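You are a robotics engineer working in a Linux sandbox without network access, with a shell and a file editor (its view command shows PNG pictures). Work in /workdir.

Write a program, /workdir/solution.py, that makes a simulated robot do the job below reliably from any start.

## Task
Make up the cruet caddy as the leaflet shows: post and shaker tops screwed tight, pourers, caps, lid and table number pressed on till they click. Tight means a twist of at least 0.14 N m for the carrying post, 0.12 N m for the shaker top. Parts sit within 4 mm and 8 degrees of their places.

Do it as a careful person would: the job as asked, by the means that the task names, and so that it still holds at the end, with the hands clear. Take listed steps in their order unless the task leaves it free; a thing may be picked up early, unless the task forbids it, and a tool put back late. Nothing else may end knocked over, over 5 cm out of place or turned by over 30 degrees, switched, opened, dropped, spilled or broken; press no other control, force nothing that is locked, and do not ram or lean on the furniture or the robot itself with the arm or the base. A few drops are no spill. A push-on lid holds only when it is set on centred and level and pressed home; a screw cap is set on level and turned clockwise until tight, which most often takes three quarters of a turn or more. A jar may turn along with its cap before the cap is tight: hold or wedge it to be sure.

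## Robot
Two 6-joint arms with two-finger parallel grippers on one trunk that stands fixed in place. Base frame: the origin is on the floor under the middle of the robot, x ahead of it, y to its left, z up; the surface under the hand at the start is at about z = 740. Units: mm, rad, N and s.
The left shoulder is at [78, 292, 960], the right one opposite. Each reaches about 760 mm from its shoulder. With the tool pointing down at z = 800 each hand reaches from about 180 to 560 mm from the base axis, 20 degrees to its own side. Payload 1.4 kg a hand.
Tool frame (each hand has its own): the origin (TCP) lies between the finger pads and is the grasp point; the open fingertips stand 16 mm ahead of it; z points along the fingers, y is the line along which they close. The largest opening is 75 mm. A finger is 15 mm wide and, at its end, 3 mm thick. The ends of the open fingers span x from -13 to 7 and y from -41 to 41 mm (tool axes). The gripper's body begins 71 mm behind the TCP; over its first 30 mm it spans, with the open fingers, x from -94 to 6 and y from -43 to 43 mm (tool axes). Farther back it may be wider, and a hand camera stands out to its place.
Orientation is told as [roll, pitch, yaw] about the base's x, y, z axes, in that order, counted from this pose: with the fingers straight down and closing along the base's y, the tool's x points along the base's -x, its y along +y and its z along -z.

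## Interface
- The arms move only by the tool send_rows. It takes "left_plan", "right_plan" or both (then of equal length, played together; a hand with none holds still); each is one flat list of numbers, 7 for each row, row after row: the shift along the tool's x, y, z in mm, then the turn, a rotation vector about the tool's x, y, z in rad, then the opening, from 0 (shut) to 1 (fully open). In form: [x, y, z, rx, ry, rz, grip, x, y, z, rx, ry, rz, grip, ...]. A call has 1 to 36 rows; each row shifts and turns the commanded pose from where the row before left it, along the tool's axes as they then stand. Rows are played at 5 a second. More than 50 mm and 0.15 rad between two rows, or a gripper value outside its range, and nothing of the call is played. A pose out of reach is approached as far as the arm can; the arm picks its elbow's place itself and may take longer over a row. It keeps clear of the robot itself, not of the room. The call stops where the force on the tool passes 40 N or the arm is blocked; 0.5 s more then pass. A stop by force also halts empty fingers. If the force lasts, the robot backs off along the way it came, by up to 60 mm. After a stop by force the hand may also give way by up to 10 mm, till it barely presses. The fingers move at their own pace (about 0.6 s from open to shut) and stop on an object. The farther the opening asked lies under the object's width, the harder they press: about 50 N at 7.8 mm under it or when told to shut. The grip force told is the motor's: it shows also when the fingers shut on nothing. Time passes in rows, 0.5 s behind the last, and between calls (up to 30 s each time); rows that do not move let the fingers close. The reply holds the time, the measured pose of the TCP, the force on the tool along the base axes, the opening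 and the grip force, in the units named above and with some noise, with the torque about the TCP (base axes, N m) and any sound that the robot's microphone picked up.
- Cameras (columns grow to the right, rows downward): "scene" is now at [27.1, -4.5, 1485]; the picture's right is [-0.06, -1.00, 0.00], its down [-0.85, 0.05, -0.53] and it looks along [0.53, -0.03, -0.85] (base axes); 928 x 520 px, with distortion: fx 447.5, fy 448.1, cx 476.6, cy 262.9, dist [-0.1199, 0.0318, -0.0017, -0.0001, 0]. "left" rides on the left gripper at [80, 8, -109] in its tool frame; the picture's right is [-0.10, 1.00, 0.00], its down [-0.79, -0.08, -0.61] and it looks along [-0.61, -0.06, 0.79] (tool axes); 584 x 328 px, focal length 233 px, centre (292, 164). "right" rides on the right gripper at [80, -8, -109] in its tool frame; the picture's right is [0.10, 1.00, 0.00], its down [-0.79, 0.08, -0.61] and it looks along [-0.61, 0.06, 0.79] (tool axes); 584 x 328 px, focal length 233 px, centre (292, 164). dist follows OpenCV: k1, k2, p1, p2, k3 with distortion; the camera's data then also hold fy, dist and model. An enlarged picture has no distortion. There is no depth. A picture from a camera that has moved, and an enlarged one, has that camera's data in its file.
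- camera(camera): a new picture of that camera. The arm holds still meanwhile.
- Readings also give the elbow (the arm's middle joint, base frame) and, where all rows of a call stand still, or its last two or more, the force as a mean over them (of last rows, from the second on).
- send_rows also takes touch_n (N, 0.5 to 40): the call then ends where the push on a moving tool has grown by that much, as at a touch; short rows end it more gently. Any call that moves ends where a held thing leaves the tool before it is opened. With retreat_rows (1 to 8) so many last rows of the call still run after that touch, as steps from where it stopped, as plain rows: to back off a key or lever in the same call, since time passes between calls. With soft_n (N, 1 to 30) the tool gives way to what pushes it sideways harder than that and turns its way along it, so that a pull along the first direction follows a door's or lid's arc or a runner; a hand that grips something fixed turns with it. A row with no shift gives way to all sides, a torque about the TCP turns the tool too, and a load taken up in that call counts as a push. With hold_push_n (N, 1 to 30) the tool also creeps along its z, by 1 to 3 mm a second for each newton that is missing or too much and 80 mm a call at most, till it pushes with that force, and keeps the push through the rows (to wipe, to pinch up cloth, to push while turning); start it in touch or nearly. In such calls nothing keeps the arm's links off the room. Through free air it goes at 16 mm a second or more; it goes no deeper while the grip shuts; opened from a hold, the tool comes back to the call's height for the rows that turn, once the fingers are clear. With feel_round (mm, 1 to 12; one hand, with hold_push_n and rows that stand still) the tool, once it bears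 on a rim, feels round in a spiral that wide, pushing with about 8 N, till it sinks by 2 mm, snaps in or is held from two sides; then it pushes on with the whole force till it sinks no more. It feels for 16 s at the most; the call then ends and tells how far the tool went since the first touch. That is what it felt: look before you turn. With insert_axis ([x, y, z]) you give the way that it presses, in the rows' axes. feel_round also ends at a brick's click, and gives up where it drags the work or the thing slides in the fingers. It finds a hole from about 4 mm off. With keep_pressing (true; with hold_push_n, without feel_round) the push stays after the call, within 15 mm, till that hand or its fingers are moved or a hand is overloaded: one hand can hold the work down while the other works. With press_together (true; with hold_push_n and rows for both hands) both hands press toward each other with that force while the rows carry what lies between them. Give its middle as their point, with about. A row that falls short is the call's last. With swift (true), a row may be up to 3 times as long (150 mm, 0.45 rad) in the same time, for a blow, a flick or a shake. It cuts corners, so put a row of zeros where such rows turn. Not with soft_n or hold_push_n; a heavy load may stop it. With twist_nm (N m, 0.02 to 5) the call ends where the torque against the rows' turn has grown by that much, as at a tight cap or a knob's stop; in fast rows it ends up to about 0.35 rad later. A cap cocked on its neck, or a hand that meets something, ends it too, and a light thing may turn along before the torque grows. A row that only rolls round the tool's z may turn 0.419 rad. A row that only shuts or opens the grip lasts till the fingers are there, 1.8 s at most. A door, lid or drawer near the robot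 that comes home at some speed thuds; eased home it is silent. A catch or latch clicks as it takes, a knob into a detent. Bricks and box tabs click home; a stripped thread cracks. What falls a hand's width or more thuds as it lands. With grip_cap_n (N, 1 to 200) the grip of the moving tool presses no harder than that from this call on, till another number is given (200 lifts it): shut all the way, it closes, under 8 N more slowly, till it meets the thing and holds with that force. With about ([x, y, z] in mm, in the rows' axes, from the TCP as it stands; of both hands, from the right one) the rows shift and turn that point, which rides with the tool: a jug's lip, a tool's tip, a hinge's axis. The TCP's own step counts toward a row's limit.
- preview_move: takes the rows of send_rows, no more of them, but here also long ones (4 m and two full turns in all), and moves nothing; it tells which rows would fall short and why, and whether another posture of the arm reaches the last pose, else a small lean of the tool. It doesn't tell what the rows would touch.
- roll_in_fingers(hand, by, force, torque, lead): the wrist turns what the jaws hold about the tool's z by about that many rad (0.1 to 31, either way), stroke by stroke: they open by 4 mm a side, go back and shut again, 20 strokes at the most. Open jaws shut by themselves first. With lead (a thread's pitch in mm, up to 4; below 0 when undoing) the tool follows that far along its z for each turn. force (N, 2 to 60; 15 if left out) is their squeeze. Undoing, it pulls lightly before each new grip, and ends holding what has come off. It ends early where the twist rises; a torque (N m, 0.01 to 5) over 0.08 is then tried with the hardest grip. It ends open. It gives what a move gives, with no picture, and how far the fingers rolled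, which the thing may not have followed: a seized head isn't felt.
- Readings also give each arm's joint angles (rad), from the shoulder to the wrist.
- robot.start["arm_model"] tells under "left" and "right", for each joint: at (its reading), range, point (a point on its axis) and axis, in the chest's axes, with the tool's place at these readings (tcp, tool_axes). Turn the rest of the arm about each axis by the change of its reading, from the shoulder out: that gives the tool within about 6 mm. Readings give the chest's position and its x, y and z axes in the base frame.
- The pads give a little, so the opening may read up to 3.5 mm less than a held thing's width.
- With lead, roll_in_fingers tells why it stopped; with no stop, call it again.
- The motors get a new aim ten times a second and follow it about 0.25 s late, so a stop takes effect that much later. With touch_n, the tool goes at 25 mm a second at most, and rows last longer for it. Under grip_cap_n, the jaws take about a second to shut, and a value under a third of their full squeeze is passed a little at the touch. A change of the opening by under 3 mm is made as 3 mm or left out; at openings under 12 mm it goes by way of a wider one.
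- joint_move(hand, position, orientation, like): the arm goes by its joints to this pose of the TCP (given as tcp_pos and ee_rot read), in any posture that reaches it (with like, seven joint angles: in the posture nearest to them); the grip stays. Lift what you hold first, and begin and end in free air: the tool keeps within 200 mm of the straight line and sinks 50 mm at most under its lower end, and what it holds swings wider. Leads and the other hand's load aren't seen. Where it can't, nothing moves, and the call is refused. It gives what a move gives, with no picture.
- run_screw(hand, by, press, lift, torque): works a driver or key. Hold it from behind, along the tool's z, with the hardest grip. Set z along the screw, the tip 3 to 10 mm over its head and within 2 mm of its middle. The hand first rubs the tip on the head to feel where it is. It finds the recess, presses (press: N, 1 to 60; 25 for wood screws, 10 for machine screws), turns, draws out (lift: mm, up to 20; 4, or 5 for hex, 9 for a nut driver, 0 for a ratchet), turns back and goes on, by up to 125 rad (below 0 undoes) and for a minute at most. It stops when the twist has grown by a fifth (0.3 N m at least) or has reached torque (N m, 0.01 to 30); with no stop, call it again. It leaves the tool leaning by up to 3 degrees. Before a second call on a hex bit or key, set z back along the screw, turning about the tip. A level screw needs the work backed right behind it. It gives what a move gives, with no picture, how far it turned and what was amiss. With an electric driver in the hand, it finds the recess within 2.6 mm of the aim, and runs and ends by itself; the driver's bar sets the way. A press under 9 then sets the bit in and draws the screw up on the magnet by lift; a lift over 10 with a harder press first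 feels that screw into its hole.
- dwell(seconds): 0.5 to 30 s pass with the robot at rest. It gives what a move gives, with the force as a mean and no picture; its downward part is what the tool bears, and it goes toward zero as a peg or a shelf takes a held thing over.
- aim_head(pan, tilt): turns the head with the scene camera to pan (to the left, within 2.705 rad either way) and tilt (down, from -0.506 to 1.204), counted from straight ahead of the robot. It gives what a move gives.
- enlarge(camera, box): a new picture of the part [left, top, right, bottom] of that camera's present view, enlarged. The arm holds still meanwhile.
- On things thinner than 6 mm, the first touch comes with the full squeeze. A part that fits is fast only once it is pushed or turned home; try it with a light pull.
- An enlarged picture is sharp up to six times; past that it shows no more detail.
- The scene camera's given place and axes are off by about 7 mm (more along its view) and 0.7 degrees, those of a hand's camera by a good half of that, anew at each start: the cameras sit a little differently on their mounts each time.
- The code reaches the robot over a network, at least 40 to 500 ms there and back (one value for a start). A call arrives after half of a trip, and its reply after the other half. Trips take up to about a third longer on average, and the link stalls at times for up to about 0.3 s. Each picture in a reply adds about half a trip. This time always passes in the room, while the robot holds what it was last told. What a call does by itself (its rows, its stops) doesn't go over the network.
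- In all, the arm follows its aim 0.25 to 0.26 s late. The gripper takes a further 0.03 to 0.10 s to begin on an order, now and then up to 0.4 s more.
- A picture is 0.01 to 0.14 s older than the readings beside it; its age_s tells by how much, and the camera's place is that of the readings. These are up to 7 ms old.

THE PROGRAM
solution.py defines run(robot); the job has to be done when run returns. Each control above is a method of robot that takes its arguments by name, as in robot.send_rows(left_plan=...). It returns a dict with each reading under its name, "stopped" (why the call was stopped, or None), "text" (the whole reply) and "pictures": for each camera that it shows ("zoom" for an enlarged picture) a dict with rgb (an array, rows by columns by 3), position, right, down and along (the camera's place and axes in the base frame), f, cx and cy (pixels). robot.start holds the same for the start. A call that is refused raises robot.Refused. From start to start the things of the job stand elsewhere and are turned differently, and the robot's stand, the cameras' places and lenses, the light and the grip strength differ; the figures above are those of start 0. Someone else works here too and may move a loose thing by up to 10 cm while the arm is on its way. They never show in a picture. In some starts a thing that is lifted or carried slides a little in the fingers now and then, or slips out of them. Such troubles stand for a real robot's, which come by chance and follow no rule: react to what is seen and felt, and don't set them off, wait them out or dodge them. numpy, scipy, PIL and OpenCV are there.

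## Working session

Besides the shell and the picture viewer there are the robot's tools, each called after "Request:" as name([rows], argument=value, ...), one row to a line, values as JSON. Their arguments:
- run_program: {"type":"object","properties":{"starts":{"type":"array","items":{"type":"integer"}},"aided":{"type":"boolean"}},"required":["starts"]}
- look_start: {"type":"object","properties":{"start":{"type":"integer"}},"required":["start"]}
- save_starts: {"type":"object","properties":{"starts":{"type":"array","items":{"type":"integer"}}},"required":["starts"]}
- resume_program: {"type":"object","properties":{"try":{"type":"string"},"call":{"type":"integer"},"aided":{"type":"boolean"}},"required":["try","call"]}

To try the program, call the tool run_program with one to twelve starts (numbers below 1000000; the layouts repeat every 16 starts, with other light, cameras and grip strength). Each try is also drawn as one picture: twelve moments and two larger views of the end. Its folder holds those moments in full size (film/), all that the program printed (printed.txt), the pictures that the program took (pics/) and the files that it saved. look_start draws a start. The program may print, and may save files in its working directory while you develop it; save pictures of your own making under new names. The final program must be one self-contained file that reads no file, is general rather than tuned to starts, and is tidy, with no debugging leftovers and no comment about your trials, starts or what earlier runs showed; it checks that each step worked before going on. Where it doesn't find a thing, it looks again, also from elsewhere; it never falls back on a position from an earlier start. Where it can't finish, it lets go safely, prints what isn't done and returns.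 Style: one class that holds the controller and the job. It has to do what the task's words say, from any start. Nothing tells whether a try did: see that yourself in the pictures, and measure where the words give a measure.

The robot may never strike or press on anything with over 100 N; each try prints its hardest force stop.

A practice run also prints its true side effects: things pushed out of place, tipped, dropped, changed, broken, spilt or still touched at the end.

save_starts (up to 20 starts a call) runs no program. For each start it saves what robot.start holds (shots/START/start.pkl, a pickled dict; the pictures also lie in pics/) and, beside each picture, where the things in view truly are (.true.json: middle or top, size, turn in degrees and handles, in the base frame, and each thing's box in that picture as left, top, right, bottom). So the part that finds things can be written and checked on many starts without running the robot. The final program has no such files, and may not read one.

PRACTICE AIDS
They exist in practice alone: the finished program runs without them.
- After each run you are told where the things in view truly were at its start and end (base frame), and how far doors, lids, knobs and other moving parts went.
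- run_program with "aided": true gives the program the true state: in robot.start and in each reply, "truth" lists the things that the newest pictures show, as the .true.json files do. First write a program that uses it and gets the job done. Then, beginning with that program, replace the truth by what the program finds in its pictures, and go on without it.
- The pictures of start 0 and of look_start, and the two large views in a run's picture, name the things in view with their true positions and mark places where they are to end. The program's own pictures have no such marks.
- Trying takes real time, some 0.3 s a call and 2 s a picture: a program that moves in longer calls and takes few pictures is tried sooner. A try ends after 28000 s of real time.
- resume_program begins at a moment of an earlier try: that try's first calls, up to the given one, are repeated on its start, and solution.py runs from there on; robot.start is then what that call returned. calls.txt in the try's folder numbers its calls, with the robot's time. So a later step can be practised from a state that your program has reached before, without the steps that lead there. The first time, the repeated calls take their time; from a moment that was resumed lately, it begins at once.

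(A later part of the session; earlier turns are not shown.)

```bash
cd /workdir; cat src/g_motion.py
```

```text
    # ---- Moving -------------------------------------------------------------------------------

    def play(self, hand, aims, **options):
        """Sends the rows that take the arm's aim through these poses, and returns the last reply."""
        arm = self.arms[hand]
        for part in np.array_split(within_reach(arm.side, np.array(aims)), (len(aims) + 35) // 36):
            steps = step_between(np.eye(4), inverse(np.array([arm.aim, *part[:-1]])) @ part)
            steps /= np.max([np.linalg.norm(steps[:, :3], axis=1) / 49.9, np.linalg.norm(steps[:, 3:], axis=1) / 0.149,
                             np.ones(len(steps))], 0)[:, None]
            rows = np.c_[steps, np.full(len(part), arm.opening / FULLY_OPEN)]
            reply = self.call("send_rows", **{hand + "_plan": rows.ravel().tolist()}, **options)
            if reply["stopped"]:
                arm.aim = arm.reading
                self.call("dwell", seconds=0.5)
                break
            for step in steps:
                arm.aim = arm.aim @ nudged(np.eye(4), step)
        if arm.held:
            self.mind_load(arm, arm.held)
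        return reply

    def mind_load(self, arm, thing):
        """Tells from the opening whether the load is gone, or has slid down till the pads hold a thinner piece."""
        if arm.width < 1.3:
            arm.held = None
            self.put(thing.name, thing.rest, spread([3, 3, 0.3], [0.2, 0.2, 4])).lead = 0.0 if is_turned(thing) else np.inf
            raise Setback(f"the {thing.name} slipped out of the fingers")
        if is_turned(thing) and arm.width < thing.gripped - 2.5:
            holds = inverse(self.tool(thing.hand)) @ shift(np.outer(np.arange(60), -Z)) @ thing.pose
            misses = np.abs(girth(thing.shape, inverse(holds)) - arm.width - 0.7)
            thing.in_hand, thing.gripped = holds[np.maximum(misses, 1.5).argmin()], arm.width
            thing.pose = self.thing_pose(thing)
            self.unsettle(thing, 4)
            raise Setback(f"the {thing.name} has slid in the fingers")

    def width_at(self, hand, thing):
        """How wide a thing is where a hand's pads are."""
        return float(girth(thing.shape, inverse(thing.pose) @ self.tool(hand)))

    def follow(self, hand, way, pace, force=np.zeros(3), **options):
        """Moves the true tool along a way, aiming ahead by the joints' friction and by a force to push with."""
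        arm = self.arms[hand]
        readings = self.reading_for(hand, way)
        readings[0] = arm.reading
        readings = np.array([arm.reading, *paced(arm.side, readings, pace)])
        joints = stray_slopes(arm.side, readings)[..., :6]
        damped = np.linalg.pinv(joints * ROW_WEIGHTS[:, None], rcond=1e-3) * ROW_WEIGHTS
        leads = [damped[0] @ step_between(arm.reading, arm.aim)]
        for slopes, step in zip(damped[1:], step_between(readings[:-1], readings[1:])):
            leads.append(np.clip(leads[-1] + 5 * slopes @ step, -FRICTION, FRICTION))
        aims = bent(arm.side, readings, leads + leads_for_push(arm.side, readings, PINCH, force))[1:]
        reply = self.play(hand, aims, **options)
        if len(aims) > 3 and not (force.any() or options or reply["stopped"]):
            miss = step_between(readings[-1], arm.reading)
            arm.aim = nudged(arm.aim, miss * np.clip(way_length(readings[-1], arm.reading) / 6, 0.3, 1))
        return reply

    def glide(self, hand, target, pace=14.0, **options):
        return self.follow(hand, straight(self.tool(hand), target), pace, **options)

    def settle(self, hand, target, point=np.zeros(3), within=0.6):
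        """Corrects the tool's place till a point of its frame is where the target pose wants it."""
        arm = self.arms[hand]
        for _ in range(5):
            step = step_between(self.tool(hand) @ shift(point), target @ shift(point))
            if np.linalg.norm(step[:3] * [1, 1, 0.4]) < within and np.linalg.norm(step[3:]) < DEG:
                return
            step[3:] *= np.linalg.norm(step[3:]) > 0.5 * DEG and way_length(arm.reading, arm.aim) < 12
            self.play(hand, [nudged(arm.aim @ shift(point), step) @ shift(-point)])

    def lower(self, hand, target, point, steered):
        """Steps down to the target, steering over the first mm, till it bears; tells the height that is left."""
        arm = self.arms[hand]
        gap = lambda: step_between(self.tool(hand) @ shift(point), target @ shift(point))
        height, sunk, least, push = -gap()[2], 0.0, 5.0, 0.0
        while -gap()[2] > 0.7 and sunk - (height + gap()[2]) < 6:
            step = gap() * 0.7 * (height + gap()[2] < steered)
            step[3:] = 0
            step[2] = -1.5 if height + gap()[2] < steered + 3 else -2.5
            sunk -= step[2]
            reply = self.play(hand, [nudged(arm.aim, step)])
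            push = reply[hand + "_force"][2]
            least = min(least, push)
            if reply["stopped"] or push > max(least, 0) + 9:
                break
        return FLEX * max(push - 8, 0) - gap()[2]

    def bear(self, hand, rest, point, force):
        """Eases the aim to where a point of the tool, held at a reading, pushes with a force."""
        arm = self.arms[hand]
        aim = bent(arm.side, rest, leads_for_push(arm.side, rest, point, force))
        return self.play(hand, straight(arm.aim, aim)[1:])

    def ease(self, hand):
        """Takes the push off."""
        self.bear(hand, self.arms[hand].reading, PINCH, np.zeros(3))

    def press(self, hand, point, most):
        """Pushes straight down, ever harder till it clicks, and eases off."""
        arm = self.arms[hand]
        rest = arm.reading
        for force in np.arange(6, most + 10, 4):
            if self.clicked:
                break
            reply = self.bear(hand, rest, point, -force * Z)
            if reply["stopped"] or reply[hand + "_force"][2] > most or way_length(rest, arm.reading) > 14 + force:
                break
        self.bear(hand, rest, point, np.zeros(3))

    def set_opening(self, hand, opening, **options):
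        arm = self.arms[hand]
        arm.opening = float(np.clip(opening, 0, FULLY_OPEN))
        return self.play(hand, [arm.aim], **options)

    def room(self, hand, tools):
        """The gap from an arm and its load to everything else, at each pose; none beyond the arm's reach."""
        arm = self.arms[hand]
        centres, radii = arm_balls(arm.side, tools, max(arm.width, arm.opening))
        if arm.held:
            balls = shape_balls(arm.held.shape)
            centres = np.concatenate([centres, carry(tools @ arm.held.in_hand, balls[:, :3])], 1)
            radii = np.r_[radii, balls[:, 3]]
        gaps = gap_to([thing for thing in self.things.values() if thing.hand != hand], centres, radii, 50.0)
        other = OTHER[hand]
        near, sizes = arm_balls(SIDES[other], self.tool(other)[None], self.arms[other].width)
        apart = gaps_between(centres[:, radii > 5], radii[radii > 5], near[0, sizes > 5], sizes[sizes > 5])
        gaps = np.min([gaps, (centres[..., 2] - radii).min(-1) - self.floor, apart - 12], 0)
        least = min(leeway(arm.side, arm.reading) - 0.02, 0)
        return np.where(leeway(arm.side, self.reading_for(hand, tools, 2)) > least, gaps, -np.inf)

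    def unease(self, hand, tools):
        return awkwardness(SIDES[hand], self.reading_for(hand, tools, 2))

    def leg(self, hand, start, end):
        """The way between two poses; a load that is upright at both stays so."""
        arm = self.arms[hand]
        way = swing(arm.side, start, end)
        if arm.held and min((pose @ arm.held.in_hand)[2, 2] for pose in (start, end)) > 0.99:
            way[1:-1] = levelled(way[1:-1] @ arm.held.in_hand) @ inverse(arm.held.in_hand)
        return way

    def vias(self, hand, start, goal, margin):
        """Random free poses to go by: off the direct way, then off it with any load aslant, then near its ends."""
        chosen = []
        for way, up, lean in ((self.leg(hand, start, goal), 260, 0.0), (swing(SIDES[hand], start, goal), 200, 0.3),
                              (np.array([start, goal]), 110, 0.5)):
            moves = self.random.uniform([-170, -110, 0, -lean, -lean, -0.6], [70, 110, up, lean, lean, 0.6], (150, 6))
            poses = nudged(way[self.random.integers(len(way), size=len(moves))], moves)
            chosen.append(poses[self.room(hand, poses) > margin + 4][:20])
        return np.concatenate(chosen)

    def find_way(self, hand, goal, margin):
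        """The shortest way found that keeps the margin; near its ends and straight up from them it may keep less."""
        ends, load = np.array([self.tool(hand), goal]), self.arms[hand].held
        lifts, gaps = shift(np.outer([0, 30, 60, 100, 140, 190], Z)), self.room(hand, ends) - 1
        nodes = np.concatenate([lifts @ ends[0], lifts @ goal, self.vias(hand, *ends, margin)])
        lengths = way_length(nodes[:, None], nodes[None]) + 40 + 40 * self.unease(hand, nodes)
        if load and is_upright(load):
            lengths += 1000 * angle_between((nodes @ load.in_hand)[:, :3, 2], Z)
        lengths[:, self.room(hand, nodes) < min(margin, *gaps)] = 0
        ways, last = {}, len(lifts)
        for _ in range(300):
            before = dijkstra(lengths, indices=0, return_predecessors=True)[1]
            if before[last] < 0:
                return None
            chain = [last]
            while chain[0] != 0:
                chain.insert(0, before[chain[0]])
            for i, j in zip(chain, chain[1:]):
                if (i, j) not in ways:
                    upward = i // last == j // last < 2
                    way = ways[i, j] = (straight(nodes[i], nodes[j]) if upward else self.leg(hand, nodes[i], nodes[j]))[1:]
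                    needs = gaps[i // last] if upward else (gaps + 0.25 * way_length(way[:, None], ends)).min(1)
                    if not np.all(self.room(hand, way) > np.minimum(needs, margin)):
                        lengths[i, j] = lengths[j, i] = 0
                        break
            else:
                return np.concatenate([ends[:1]] + [ways[pair] for pair in zip(chain, chain[1:])])
        return None

    def edge_away(self, hand):
        """Moves a hand that is hemmed in to the roomiest pose nearby."""
        start = self.tool(hand)
        ends = nudged(start, self.random.uniform(-1, 1, (200, 6)) * [50, 50, 35, 0.15, 0.15, 0.15] + np.r_[15 * Z, 0 * Z])
        worths = self.room(hand, ends) + 60 * np.minimum(leeway(SIDES[hand], self.reading_for(hand, ends, 2)), 0.3)
        need = min(self.room(hand, start[None])[0] - 1.5, 6)
        for end in ends[np.argsort(-worths)]:
            if self.room(hand, straight(start, end)).min() > need:
                return self.glide(hand, end, 6.0)

    def travel(self, hand, goal):
        """Goes to a pose by the roomiest way, slowly where it is narrow."""
        self.hand = hand
        for margin in (30, 20, 13, 8, 5):
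            if margin < 15 and self.room(hand, self.tool(hand)[None])[0] < 15:
                self.edge_away(hand)
            way = self.find_way(hand, goal, margin)
            if way is not None:
                paces = self.room(hand, way[1:]) / (1.2 + overstretch(SIDES[hand], self.reading_for(hand, way[1:])))
                paces = np.clip(minimum_filter(paces, 5), 8, 26 if self.arms[hand].held else 40)
                if self.follow(hand, way, paces)["stopped"] or way_length(self.tool(hand), goal) > 40:
                    raise Setback(f"the {hand} arm did not get where it was going")
                return
        raise Setback(f"no free way for the {hand} arm")

    def is_parked(self, hand):
        return np.linalg.norm((self.arms[hand].reading - parked_tool(SIDES[hand]))[:3, 3]) < 40

    def park(self, hand):
        """Takes a hand aside, out of the head's view; a load stays upright."""
        home, load = parked_tool(SIDES[hand]), self.arms[hand].held
        if load and is_upright(load):
            homes = shift(home[:3, 3]) @ SPINS @ shift(-inverse(load.in_hand)[:3, 3]) @ inverse(load.in_hand)
            home = homes[leeway(SIDES[hand], homes).argmax()]
        if not self.is_parked(hand):
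            self.travel(hand, nudged(home, self.stray(hand, home)))
```

```bash
cd /workdir; cat src/h_plan.py
```

```text
    # ---- Planning. A scene maps names to things, as they stand now or will stand later. ---------

    def foresee(self, names, scene):
        """The scene once the named parts are in their places."""
        scene = dict(scene)
        for name in names:
            if name in scene and self.seats[name].base in scene and not self.is_seated(name):
                scene[name] = changed(scene[name], pose=self.goals(name, scene)[0][0])
        return scene

    def at_turn_of(self, name, scene):
        """The scene when a part is the last of its step that is left."""
        steps = STEPS[:[name in step for step in STEPS].index(True) + 1]
        return self.foresee([other for step in steps for other in step if other != name], scene)

    def is_seated(self, name):
        return name in self.things and self.things[name].base == self.seats[name].base

    def seat_pose(self, name, scene):
        return scene[self.seats[name].base].pose @ shift(self.seats[name].place)

    def goals(self, name, scene):
        """The poses in which a part may be set in its place, and their costs."""
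        seat = self.seat_pose(name, scene)
        if is_turned(scene[name]):
            return seat @ SPINS, np.zeros(len(SPINS))
        leans = np.repeat([0, 5, -5], 2) * DEG
        return seat @ np.tile(SPINS[::18], (3, 1, 1)) @ turn(X, leans), 3.0 * (leans != 0)

    def pose_costs(self, hand, tools, openings, obstacles, lift=25.0):
        """How awkward each tool pose is, with the way up and back from it; infinite if it can't be had."""
        flat, openings = tools.reshape(-1, 4, 4), np.broadcast_to(openings, tools.shape[:-2]).ravel()
        costs, gaps = np.zeros(len(flat)), np.full(len(flat), np.inf)
        for up in {0.0, lift}:
            live = np.flatnonzero(costs < np.inf)
            readings = self.reading_for(hand, shift(up * Z) @ flat[live], 1)
            costs[live] = np.where(leeway(SIDES[hand], readings) < 0.01, np.inf,
                                   np.maximum(costs[live], awkwardness(SIDES[hand], readings)))
        for up, back in {(0.0, 0.0), (lift, 0.0), (lift, 1.6 * lift)}:
            for live in np.array_split(np.flatnonzero((costs < np.inf) & (gaps > 1.5)), len(flat) // 1000 + 1):
                if len(live):
                    gap = clearance(SIDES[hand], shift(up * Z) @ flat[live] @ shift(-back * Z), openings[live], obstacles)
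                    gaps[live] = np.minimum(gaps[live], gap)
        costs += np.where(gaps < 1.5, np.inf, 10 * np.maximum(1 - gaps / 14, 0) ** 2)
        for failed in self.shunned:
            costs += 5 * np.exp(-(way_length(flat, failed) / 70) ** 2)
        return costs.reshape(tools.shape[:-2])

    def grasp_costs(self, hand, thing, poses, grasps, play, scene):
        """Costs of grasps of a thing in the given poses, with the fingers open by so much play."""
        obstacles = [other for other in scene.values() if other.name != thing.name]
        return self.pose_costs(hand, poses @ grasps, girth(thing.shape, grasps) + play, obstacles)

    def holds(self, thing, scene):
        """The ways to get hold of a thing, for each hand that can: grasps, picking poses and costs."""
        if thing.hand:
            return {thing.hand: (inverse(thing.in_hand)[None], [None], np.zeros(1))}
        grasps, costs, picks, extras = grasp_choices(thing)
        holds = {}
        for hand in SIDES:
            totals = self.grasp_costs(hand, thing, thing.pose, picks, 18, scene) + extras + costs[:, None]
            usable = [i for i in np.argsort(totals.min(1)) if totals[i].min() < np.inf]
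            if usable:
                holds[hand] = grasps[usable], picks[usable, totals[usable].argmin(1)], totals[usable].min(1)
        return holds

    def pick_cost(self, thing, scene):
        return min((costs[0] for _, _, costs in self.holds(thing, scene).values()), default=np.inf)

    def last_grasps(self, hand, thing, rest, scene):
        """The best few grasps, with their costs, that take a part from a resting pose to its place."""
        goals, goal_costs = self.goals(thing.name, scene)
        grasps, costs = grasp_choices(changed(thing, pose=rest))[:2]
        costs = costs + (self.grasp_costs(hand, thing, goals, grasps[:, None], 10, scene) + goal_costs).min(1)
        return [(grasps[i], costs[i]) for i in np.argsort(costs)[:8] if costs[i] < np.inf]

    def cheapest(self, thing, holds, goals, goal_costs, scene, batch=60):
        """The cheapest move that sets a thing down in one of the goal poses, by the first batch of grasps that can."""
        best = Record(cost=np.inf)
        goals, goal_costs = goals[goal_costs < np.inf], goal_costs[goal_costs < np.inf]
        for first in range(0, 60, batch):
            for hand, (grasps, picks, costs) in holds.items():
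                if len(goals) and first < len(costs) and costs[first] < best.cost:
                    totals = self.grasp_costs(hand, thing, goals, grasps[first:first + batch, None], 10, scene)
                    totals += costs[first:first + batch, None] + goal_costs
                    row, goal = np.unravel_index(totals.argmin(), totals.shape)
                    if totals[row, goal] < best.cost:
                        best = Record(cost=totals[row, goal], hand=hand, pick=picks[first + row], goal=goals[goal], to="place")
            if best.cost < np.inf:
                break
        return best

    def free_spots(self, thing, scene):
        """Roomy places on the table, between the things at its two ends; the handiest first."""
        low, high = np.clip(self.span, -460, 460)
        spots = np.array([(x, y, TABLE) for x in range(250, 600, 15) for y in np.arange(low, high, 15)], float)
        room = gap_to([other for other in scene.values() if other.name != thing.name], spots[:, None] + 10 * Z, 0.0, 110.0)
        chosen = []
        for i in np.argsort(-room + 0.15 * np.abs(spots[:, 1]) + 0.1 * np.abs(spots[:, 0] - 350)):
            if room[i] > np.ptp(thing.shape.rim[:, 0]) / 2 + 22 and len(chosen) < 18 and all(
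                    np.linalg.norm(spots[i] - other) > 60 for other in chosen):
                chosen.append(spots[i])
        return np.array(chosen).reshape(-1, 3)

    def best_stopover(self, thing, holds, scene):
        """The cheapest move to a spot on the table from which a part can go to its place."""
        best, spots = Record(cost=np.inf), self.free_spots(thing, scene)
        ways = RESTS.get(thing.kind, (STANDING,))
        if is_turned(thing) and way_of(thing.rest) != STANDING:
            ways = {*ways, LYING}
        for way in ways if len(spots) and holds else ():
            rest = resting(thing.kind, way)
            stops = shift(spots - TABLE * Z)[:, None] @ SPINS[::2] @ rest
            onward = np.full(stops.shape[:2], 60.0 if way_of(thing.rest) == INVERTED else 200.0)
            for hand in SIDES:
                for grasp, cost in self.last_grasps(hand, thing, rest, scene):
                    onward = np.minimum(onward, cost + self.grasp_costs(hand, thing, stops, grasp, 18, scene))
            if way == LYING:
                closing = next(iter(holds.values()))[0][0, :3, 1]
                stops = stops[:, :, None] @ turn(Z, np.pi / 2 - heading(closing)) @ SPINS[::18]
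                onward = np.repeat(onward, 2, 1) + 2
            elif is_turned(thing):
                onward[:] = onward.min(1, keepdims=True)
            move = self.cheapest(thing, holds, stops.reshape(-1, 4, 4), onward.ravel() + 4, scene, 10)
            best = changed(move, to="table") if move.cost < best.cost else best
        return best

    def best_handover(self, thing, holds, scene):
        """The cheapest move to a spot in the air where the other hand takes a flat part over."""
        spots = np.array(list(product((330, 420), (-120, 0, 120), (830, 900))))
        meetings, options = (shift(spots)[:, None] @ SPINS[::2]).reshape(-1, 4, 4), []
        for hand, (grasps, picks, costs) in holds.items():
            giving = self.grasp_costs(hand, thing, meetings, grasps[:20, None], 18, scene) + costs[:20, None]
            for onward, cost in self.last_grasps(OTHER[hand], thing, np.eye(4), scene):
                apart = gaps_between(hand_balls(grasps[:20], 30), HAND_BALLS[:, 3], hand_balls(onward[None], 30)[0],
                                     HAND_BALLS[:, 3])
                totals = giving + cost + 6 + self.grasp_costs(OTHER[hand], thing, meetings, onward, 18, scene)
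                options += [Record(cost=row.min() + 3 * max(2 - gap / 20, 0), hand=hand, pick=pick, grasp=grasp,
                                   goal=meetings[row.argmin()], onward=onward, to="hand")
                            for row, gap, pick, grasp in zip(totals, apart, picks, grasps) if gap > 22]
        for move in sorted(options, key=lambda option: option.cost):
            centres, radii = arm_balls(SIDES[move.hand], (move.goal @ move.grasp)[None], 30)
            others = arm_balls(-SIDES[move.hand], (move.goal @ move.onward)[None], 30)[0][0]
            load = shape_balls(thing.shape)
            if gaps_between(centres, radii, others, radii)[0] > 22 and gap_to(
                    [other for other in scene.values() if other.name != thing.name],
                    carry(move.goal, load[:, :3])[None], load[:, 3])[0] > 35:
                return move
        return Record(cost=np.inf)

    def best_move(self, name, scene):
        """The next move of a part: to its place, or by way of the table or the other hand if that is much easier."""
        thing = scene[name]
        holds = self.holds(thing, scene)
        moves = [self.cheapest(thing, holds, *self.goals(name, scene), scene)]
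        if moves[0].cost > 6:
            moves.append((self.best_handover if thing.kind == "menu" else self.best_stopover)(thing, holds, scene))
        return min(moves, key=lambda move: move.cost)

    def is_free_to_slide(self, thing, slide):
        balls, others = shape_balls(thing.shape), [other for other in self.things.values() if other is not thing]
        gaps = gap_to(others, carry(thing.pose, balls[:, :3]) + np.linspace(0, 1, 12)[:, None, None] * slide, balls[:, 3])
        return gaps.min() > min(gaps[0] - 1.5, 3)

    def stroke_starts(self, hand, thing, spots, way):
        """The handiest poses with the fingertips at the spots that meet a part squarely along a way, their runs and costs."""
        tools, costs = (np.concatenate(parts) for parts in zip(*[shoving_tools(SIDES[hand], spot) for spot in spots]))
        costs = costs + self.pose_costs(hand, tools, 0.0, self.things.values(), 15.0)
        tools, costs = tools[np.argsort(costs)[:300]], np.sort(costs)[:300]
        runs, squareness = first_touch(tools, thing, way)
        costs += np.where(squareness > 0.75, 10 * (1 - squareness) + runs / 15, np.inf)
        best = np.argsort(costs)[:30]
        return tools[best], runs[best], costs[best]

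    def best_stroke(self, hand, thing, tools, strokes, costs, slide, dip):
        """The cheapest of the strokes that the fingertips make from these poses, after a dip, to slide a part."""
        others = [other for other in self.things.values() if other is not thing]
        along = shift(np.array([0.3, 0.7, 1])[:, None, None] * strokes - dip * Z) @ tools
        costs = costs + 0.5 * self.pose_costs(hand, along, 0.0, others, 0.0).max(0)
        i = costs.argmin()
        return Record(cost=costs[i], hand=hand, pick=inverse(thing.pose) @ tools[i], stroke=strokes[i], slide=slide,
                      dip=dip, to="shove")

    def pushes(self, thing):
        """Pushes over the table, from behind a part, to where it is easier to pick up."""
        centres, radius = thickest(thing)
        for way in (turn(Z, heading(thing.pose[:3, 2])) @ SPINS[::3])[:, :3, 0]:
            slides = [length * way for length in (35, 65, 100) if self.is_free_to_slide(thing, (length + 15) * way)]
            afters = [self.pick_cost(changed(thing, pose=shift(slide) @ thing.pose), self.things) for slide in slides]
            back = centres.mean(0) - np.max((centres.mean(0) - centres) @ way) * way
            spots = [[*(back - (radius + gap) * way)[:2], TABLE + 2.5] for gap in (7, 15, 30)]
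            for hand in SIDES if min(afters, default=np.inf) < np.inf else ():
                tools, runs, costs = self.stroke_starts(hand, thing, np.array(spots), way)
                costs += 4 - 4 * unit((arm_base(SIDES[hand]) - back) * [1, 1, 0]) @ way
                for slide, after in zip(slides, afters):
                    yield self.best_stroke(hand, thing, tools, slide + np.outer(runs, way),
                                           costs + after + 2 + slide @ way / 20, slide, 0.0)

    def draws(self, thing):
        """Strokes over the top of a far, low part; it follows, by half as much if it rolls."""
        centres, radius = thickest(thing)
        middle, top = centres.mean(0), centres[:, 2].max() + radius
        for hand, sway, beyond in product(SIDES, (0, -0.4, 0.4), (8, 13, 19, 26, 35)):
            inward = (arm_base(SIDES[hand]) - middle) * [1, 1, 0]
            slide = beyond * carry(turn(Z, sway), unit(inward))
            if top < TABLE + 52 and 590 < np.linalg.norm(inward) < 790 and self.is_free_to_slide(thing, 2 * slide):
                tools, runs, costs = self.stroke_starts(hand, thing, [np.r_[(middle - slide)[:2], top + 8]], -Z)
                after = min(self.pick_cost(changed(thing, pose=shift(slide) @ thing.pose), self.things), 50 - beyond)
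                yield self.best_stroke(hand, thing, shift(np.outer(5 - runs, Z)) @ tools, np.tile(2 * slide, (len(runs), 1)),
                                       costs + after + abs(sway), 1.3 * slide, 5.0)

    def best_shove(self, thing):
        return min([Record(cost=np.inf), *self.pushes(thing), *self.draws(thing)], key=lambda move: move.cost)

    def next_move(self, name):
        """The best move of a part toward its place; one that is hard to pick up may be shoved first."""
        thing = self.things[name]
        picking = self.pick_cost(thing, self.things)
        shove = self.best_shove(thing) if picking > 14 and not thing.base else Record(cost=np.inf)
        return shove if shove.cost < picking else self.best_move(name, self.things)

    def early_move(self, name):
        """The move, if any, that gets a part out of a corner in which the filled caddy would shut it in."""
        thing, later = self.things[name], self.at_turn_of(name, self.things)
        if thing.base or self.seats[name].base not in later:
            return None
        picking, worth = self.pick_cost(thing, self.things), self.pick_cost(thing, later) - 9
        if not thing.hand and worth < min(picking, 200):
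            return None
        both = {**later, **{other.name + " now": other for other in self.things.values()}}
        shove = self.best_shove(thing) if picking > 14 else Record(cost=np.inf)
        move = shove if shove.cost < picking else self.best_stopover(thing, self.holds(thing, self.things), both)
        return move if move.cost < 200 or thing.hand else None

    def trouble(self, name, scene):
        """What it will cost to bring a part to its place, in its turn or by setting it aside early."""
        cost = self.best_move(name, self.at_turn_of(name, scene)).cost
        return min(cost, 70, self.pick_cost(scene[name], scene) + 15 if is_turned(scene[name]) else np.inf)

    def best_drag(self, block):
        """The slide of the empty block, if any, that makes the hardest parts much easier to bring."""
        others = [other for other in self.things.values() if other is not block]
        names = [name for name, seat in self.seats.items() if name in self.things and seat.base in self.things]
        hard = {name: cost for name in names for cost in [self.trouble(name, self.things)] if cost > 15}
        balls, best, least = shape_balls(block.shape), None, sum(hard.values()) - 8
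        corners = box_corners(*block.shape.boxes[0])
        centres, radii = carry(block.pose, np.concatenate([balls[:, :3], corners])), np.r_[balls[:, 3], np.zeros(8)]
        for slide in sunflower(70, 25, 100) if hard else ():
            gaps = gap_to(others, centres + np.outer(np.linspace(0, 1, 8), slide)[:, None], radii)
            if gaps.min() > min(gaps[0] - 1, 8):
                scene = {**self.things, "block": changed(block, pose=shift(slide) @ block.pose)}
                cost = sum(self.trouble(name, scene) for name in hard) + np.linalg.norm(slide) / 30 + 4 - gaps[-1] / 10
                best, least = (slide, cost) if cost < least else (best, least)
        return best

    def best_contact(self, thing, poses, grasps, costs, openings):
        """The hand, the index and the spin of the grasp of a standing thing that is handiest in all these poses."""
        obstacles = [other for other in self.things.values() if other.name != thing.name]
        tools = poses[:, None, None] @ SPINS @ grasps[:, None]
        totals = np.array([self.pose_costs(hand, tools, openings[:, None], obstacles, 12.0).max(0) for hand in SIDES])
        if totals.min() == np.inf:
            raise Setback(f"no hand gets at the {thing.name}")
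        hand, index, spin = np.unravel_index((totals + costs[:, None]).argmin(), totals.shape)
        return list(SIDES)[hand], index, SPINS[spin]

    def best_arc(self, thing):
        """The hand and grasp that turn a standing part farthest in one stroke; the stroke's ends and its way in."""
        obstacles = [other for other in self.things.values() if other.name != thing.name]
        grasps, own_costs = standing_grasps(thing.kind)
        tools = (levelled(thing.pose) @ turn(Z, np.arange(72) * 5 * DEG))[None] @ grasps[:, None]
        best, opening = Record(worth=0.0), girth(thing.shape, grasps[0]) + 10
        for hand in SIDES:
            costs, entries = (np.tile(self.pose_costs(hand, tools, opening, obstacles, lift), 2) for lift in (0.0, 25.0))
            for index, limit in product(range(len(grasps)), (1.5, 3.0, 5.0, 9.0)):
                for first, after in np.flatnonzero(np.diff(np.r_[0, costs[index] < limit, 0])).reshape(-1, 2):
                    steps = np.arange(max(first, after - 41), after)
                    row, entry = costs[index, steps], entries[index, steps] + 0.02 * (after - steps)
                    worth = (len(row) - 3) / (4 + own_costs[index] + row.mean() + 0.5 * row.max() + 0.3 * entry.min())
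                    if worth > best.worth:
                        start, end, way_in = steps[[-1, 0, entry.argmin()]] * 5 * DEG
                        best = Record(worth=worth, hand=hand, grasp=grasps[index], opening=opening, start=start, end=end,
                                      way_in=way_in)
        if not best.worth:
            raise Setback(f"no hand has room to turn the {thing.name}")
        return best

    def arrange(self, names):
        """Gives twin parts the handier of their places, and puts first what gains most by coming first."""
        def costs(before):
            return {name: min(self.best_move(name, self.foresee(set(before) - {name}, self.things)).cost, 100) for name in names}

        def swap():
            self.seats[names[0]], self.seats[names[1]] = self.seats[names[1]], self.seats[names[0]]

        if len(names) < 2 or not all(name in self.things and self.seats[name].base in self.things for name in names):
            return names
        last = costs(names)
        if KINDS[names[0]] == KINDS[names[1]] and not any(map(self.is_seated, names)):
            swap()
            swapped = costs(names)
            if sum(swapped.values()) < sum(last.values()):
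                last = swapped
            else:
                swap()
        first = costs(())
        return sorted(names, key=lambda name: first[name] - last[name])
```

```bash
cd /workdir; cat src/i_look.py src/k_screw.py
```

```text
    # ---- Keeping track ------------------------------------------------------------------------

    def close_up(self, camera, things, margin=8.0):
        """An enlarged view of the things, as far as they are in the camera's field."""
        points = np.concatenate([carry(thing.pose, box_corners(thing.shape.rim.min(0) - margin,
                                                               thing.shape.rim.max(0) + margin)) for thing in things])
        return self.picture(camera, points, 6.0 if camera == "scene" else 4.0)

    def shows(self, view, thing):
        """How many points of a thing's outline are in sight, and whether they are enough to go by."""
        view.pose = self.view_pose(view)
        count = len(contour(view, thing, self.blockers(view))[0])
        return count, count >= 20 and count > 0.3 * len(contour(view, thing)[0])

    def unsettle(self, thing, size, camera=None):
        """A thing may have slid by about so many mm: in the fingers, on what bears it, or over the table.

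        A hand on which its place in a camera's view depends may be a little off as well.
        """
        for hand in ({camera} ^ {thing.hand}) & set(SIDES) if camera else ():
            self.loosen(hand + " local", min(size / 2, 2) ** 2 * LOCAL_STRAY)
        if thing.hand:
            to_origin = lever(shift(PINCH), thing.in_hand)
            rocking = 0.1 if is_turned(thing) else 0.5
            noise = spread(size * np.array([0.5, 0.05, 0.7]), size * np.array([rocking, 1.2, rocking]))
            self.loosen(thing.name, to_origin @ noise @ to_origin.T)
        elif thing.base:
            self.jostle(thing, spread(0.5 * size, size))
        else:
            to_origin = lever(shift(carry(thing.pose, thing.shape.middle)), thing.pose)
            noise = spread([size, size, 0], [0, 0, size * min(60 / thing.shape.radius, 2.5)])
            self.jostle(thing, to_origin @ noise @ to_origin.T)

    def locate(self, view, thing, sizes=(0, 3, 12)):
        """Looks for a thing ever farther from its place; tells whether it is there, or None where it is hidden.

        Of a load, a clear glimpse between the fingers is enough.
        """
        (count, enough), doubt, best = self.shows(view, thing), self.doubt.copy(), Record(worth=0.5, size=None)
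        for rank, size in enumerate(sizes if enough else sizes[:bool(thing.hand) and count >= 10]):
            self.unsettle(thing, size, view.camera)
            found = self.sight(view, thing)
            self.doubt = doubt.copy()
            if found and found.surprise < 30 and found.support > (0.57 if enough else 0.75):
                worth = 0.35 + (found.support - 0.35) * min(1.1 * found.seen / count, 1) - 0.004 * found.surprise - 0.05 * rank
                best = changed(found, worth=worth, size=size) if worth > best.worth else best
            if best.worth > 0.68:
                break
        if best.size is None:
            return False if enough else None
        self.unsettle(thing, best.size, view.camera)
        self.accept(view, best)
        if thing.lead < np.inf and not (thing.hand or thing.base):
            self.weigh_ends(view, thing)
        return True

    def is_unmoved(self, view, thing):
        found = self.sight(view, thing)
        return found is not None and found.support > 0.65 and found.surprise < 15

    def weigh_ends(self, view, thing):
        """Adds to the lead that a part's pose has over the one turned end for end, and keeps the better."""
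        poses = thing.pose, thing.pose @ end_for_end(thing.shape)
        loose = spread([1.5, 1.5, 0.5], [0.1, 0.1, 5])
        same, other = (fit(view, changed(thing, pose=pose, spread=loose), self.blockers(view), pose, 8) for pose in poses)
        thing.lead += (same.support - other.support) * np.sqrt(same.seen)
        if thing.lead < 0:
            thing.pose, thing.rest, thing.lead = poses[1], poses[1], -thing.lead
            self.unsettle(thing, 1.0)
            self.observe(view, thing)

    def see_landmarks(self, view, names=("block",)):
        """Corrects the filter by those of the named things that are in sight; a moved block is followed."""
        for name in names:
            if name in self.things:
                self.locate(view, self.things[name], (0, 3))

    def viewpoints(self, hand, point, distances, margin):
        """Free tool poses that show a place from these distances, in many attitudes."""
        count, draw = 400, self.random.uniform
        facing = heading(point - arm_base(SIDES[hand])) + draw(-0.7, 0.7, count)
        tools = (shift(point) @ turn(Z, facing) @ leaning_tool(draw(-0.3, 1.0, count)) @ turn(Z, draw(-1, 1, count))
                 @ shift(np.outer(draw(*distances, count), -Z)) @ turn(Y, draw(0, 0.3, count)))
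        tools = tools[self.unease(hand, tools) < 1.5]
        return tools[self.room(hand, tools) > margin] if len(tools) else tools

    def hand_view(self, hand, tool):
        """What a hand's camera would take in with the tool at a pose."""
        return changed(self.cameras[hand], pose=tool @ self.arms[hand].mount)

    def go_to_see(self, points, needs, distances):
        """Brings a hand's camera to where it shows what is needed most; tells which of the points it shows."""
        best = Record(worth=0.0, seen=np.zeros(len(points), bool))
        for hand in SIDES:
            for tool in self.viewpoints(hand, np.average(points, 0, needs), distances, 35)[:25]:
                seen = in_sight(self.hand_view(hand, tool), points, self.things.values())
                if needs[seen].sum() > best.worth and not self.arms[hand].held:
                    best = Record(worth=needs[seen].sum(), hand=hand, tool=tool, seen=seen)
        if best.worth:
            self.park(OTHER[best.hand])
            self.travel(best.hand, best.tool)
        return best.seen

    def look_round(self, hand):
        """Looks at the fingers, and at the block from the sides that tell most; counts the looks that found it."""
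        block, fingers, found = self.things["block"], self.fingers(hand), 0
        self.observe(self.picture(hand, carry(fingers.pose, box_corners((-25, -55, -25), (10, 55, 25)))), fingers)
        for _ in range(5):
            tools = self.viewpoints(hand, carry(block.pose, BLOCK_TOP * Z), (120, 280), 48)
            if len(tools):
                slopes, slot = stray_slopes(SIDES[hand], tools), self.slots[hand]
                doubts = slopes @ self.doubt[slot, slot] @ np.swapaxes(slopes, 1, 2)
                gains = np.linalg.slogdet(doubts + LOCAL_STRAY)[1] - way_length(self.tool(hand), tools) / 200
                self.travel(hand, tools[gains.argmax()])
                found += bool(self.locate(self.picture(hand), block, (0,)))
        self.park(hand)
        return found

    def calibrate(self, hand):
        """Learns how an arm strays and where its camera sits; begins anew if the block has not stayed put."""
        for needed in (4, 4, 3, 0):
            self.unlearn(hand)
            doubt, corrected = self.doubt.copy(), self.corrected
            found, block = self.look_round(hand), self.things["block"]
            if not needed or found >= needed and self.is_unmoved(self.close_up("scene", [block], 40), block):
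                return
            self.correct(corrected - self.corrected)
            self.doubt = doubt
            self.take_stock(["block"])
            if "block" not in self.things:
                raise Setback("the block is not to be found")
    # ---- Screwing -----------------------------------------------------------------------------

    def circle(self, thing, arc, start, end):
        return levelled(thing.pose) @ turn(Z, np.linspace(start, end, int(abs(end - start) / 0.06) + 2)) @ arc.grasp

    def arc_angle(self, thing, arc):
        """Where on its arc the hand is."""
        spin = inverse(levelled(thing.pose)) @ self.tool(arc.hand) @ inverse(arc.grasp)
        middle = (arc.start + arc.end) / 2
        return middle + wrapped(heading(spin[:3, 0]) - middle)

    def twist(self, thing, arc, force, torque, pace):
        """Turns the gripped part clockwise to the end of the arc; tells whether the torque stopped it first."""
        hand, seat, (pitch, length) = arc.hand, self.seats[thing.name], THREADS[thing.kind]
        start = self.arc_angle(thing, arc)
        self.bear(hand, self.arms[hand].reading, PINCH, force)
        way = self.circle(thing, arc, start, arc.end)
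        way = shift((self.tool(hand)[2, 3] - way[0, 2, 3]) * Z) @ way
        stopped = self.follow(hand, way, pace, force, twist_nm=torque)["stopped"]
        before, seat.turned = seat.turned, seat.turned + start - self.arc_angle(thing, arc)
        sunk = np.minimum(np.array([before, seat.turned]) * pitch / (2 * np.pi), length)
        thing.pose = shift((sunk[0] - sunk[1]) * Z) @ thing.pose
        return "torque" in str(stopped)

    def stroke(self, thing, arc, late, again):
        """One stroke, so many rad after the thread should have ended; tells whether the torque stopped it.

        Near the end a shaker is wedged in its hole, so that it does not turn along.
        """
        hand, force, torque = arc.hand, -12.0 * Z, 0.3 if again else 0.2
        if thing.kind == "top":
            torque = 0.2 if late < 5 else 0.16
            if late + arc.start - arc.end > -0.6:
                force = -16 * Z + 5 * unit((self.things["block"].pose[:3, 3] - thing.pose[:3, 3]) * [1, 1, 0])
        self.follow(hand, self.circle(thing, arc, self.arc_angle(thing, arc), arc.start), 24.0)
        self.see_landmarks(self.picture(hand))
        self.locate(self.close_up(hand, [thing], 15), thing, (0, 3))
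        self.settle(hand, self.circle(thing, arc, arc.start, arc.end)[0], PINCH, 0.9)
        self.grip(hand, thing)
        stopped = self.twist(thing, arc, force, torque, 8.0 if again else 14.0)
        self.ease(hand)
        self.set_opening(hand, arc.opening)
        self.jostle(self.things["block"], BLOCK_SLIDE)
        self.jostle(thing, spread(0.4, 0.3))
        return stopped

    def screw(self, thing):
        """Turns a part that sits on its thread clockwise till the torque has stopped two strokes running."""
        seat, (pitch, length), arc = self.seats[thing.name], THREADS[thing.kind], self.best_arc(thing)
        whole, stops = 2 * np.pi * length / pitch, 0
        if not self.reach(arc.hand, thing, turn(Z, arc.way_in) @ arc.grasp, arc.opening):
            raise Setback(f"the {thing.name} has moved")
        for _ in range(int((max(whole - seat.turned, 0) + 7) / (arc.start - arc.end)) + 4):
            stops = stops + 1 if self.stroke(thing, arc, seat.turned - whole, stops > 0) else 0
            seat.tight = stops >= 2 and seat.turned > whole - 0.35
            if seat.tight:
                break
        self.follow(arc.hand, self.circle(thing, arc, self.arc_angle(thing, arc), arc.way_in), 24.0)
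        self.withdraw(arc.hand)
        self.jostle(thing, spread([0, 0, 1.5], 0))
        if not seat.tight:
            self.inspect(thing)
            if self.offset(thing)[2, 3] > -0.4 * length:
                thing.base = None
                raise Setback(f"the {thing.name} has not taken the thread")
            seat.tight = stops >= 2 and self.offset(thing)[2, 3] < 1.2 - length
```

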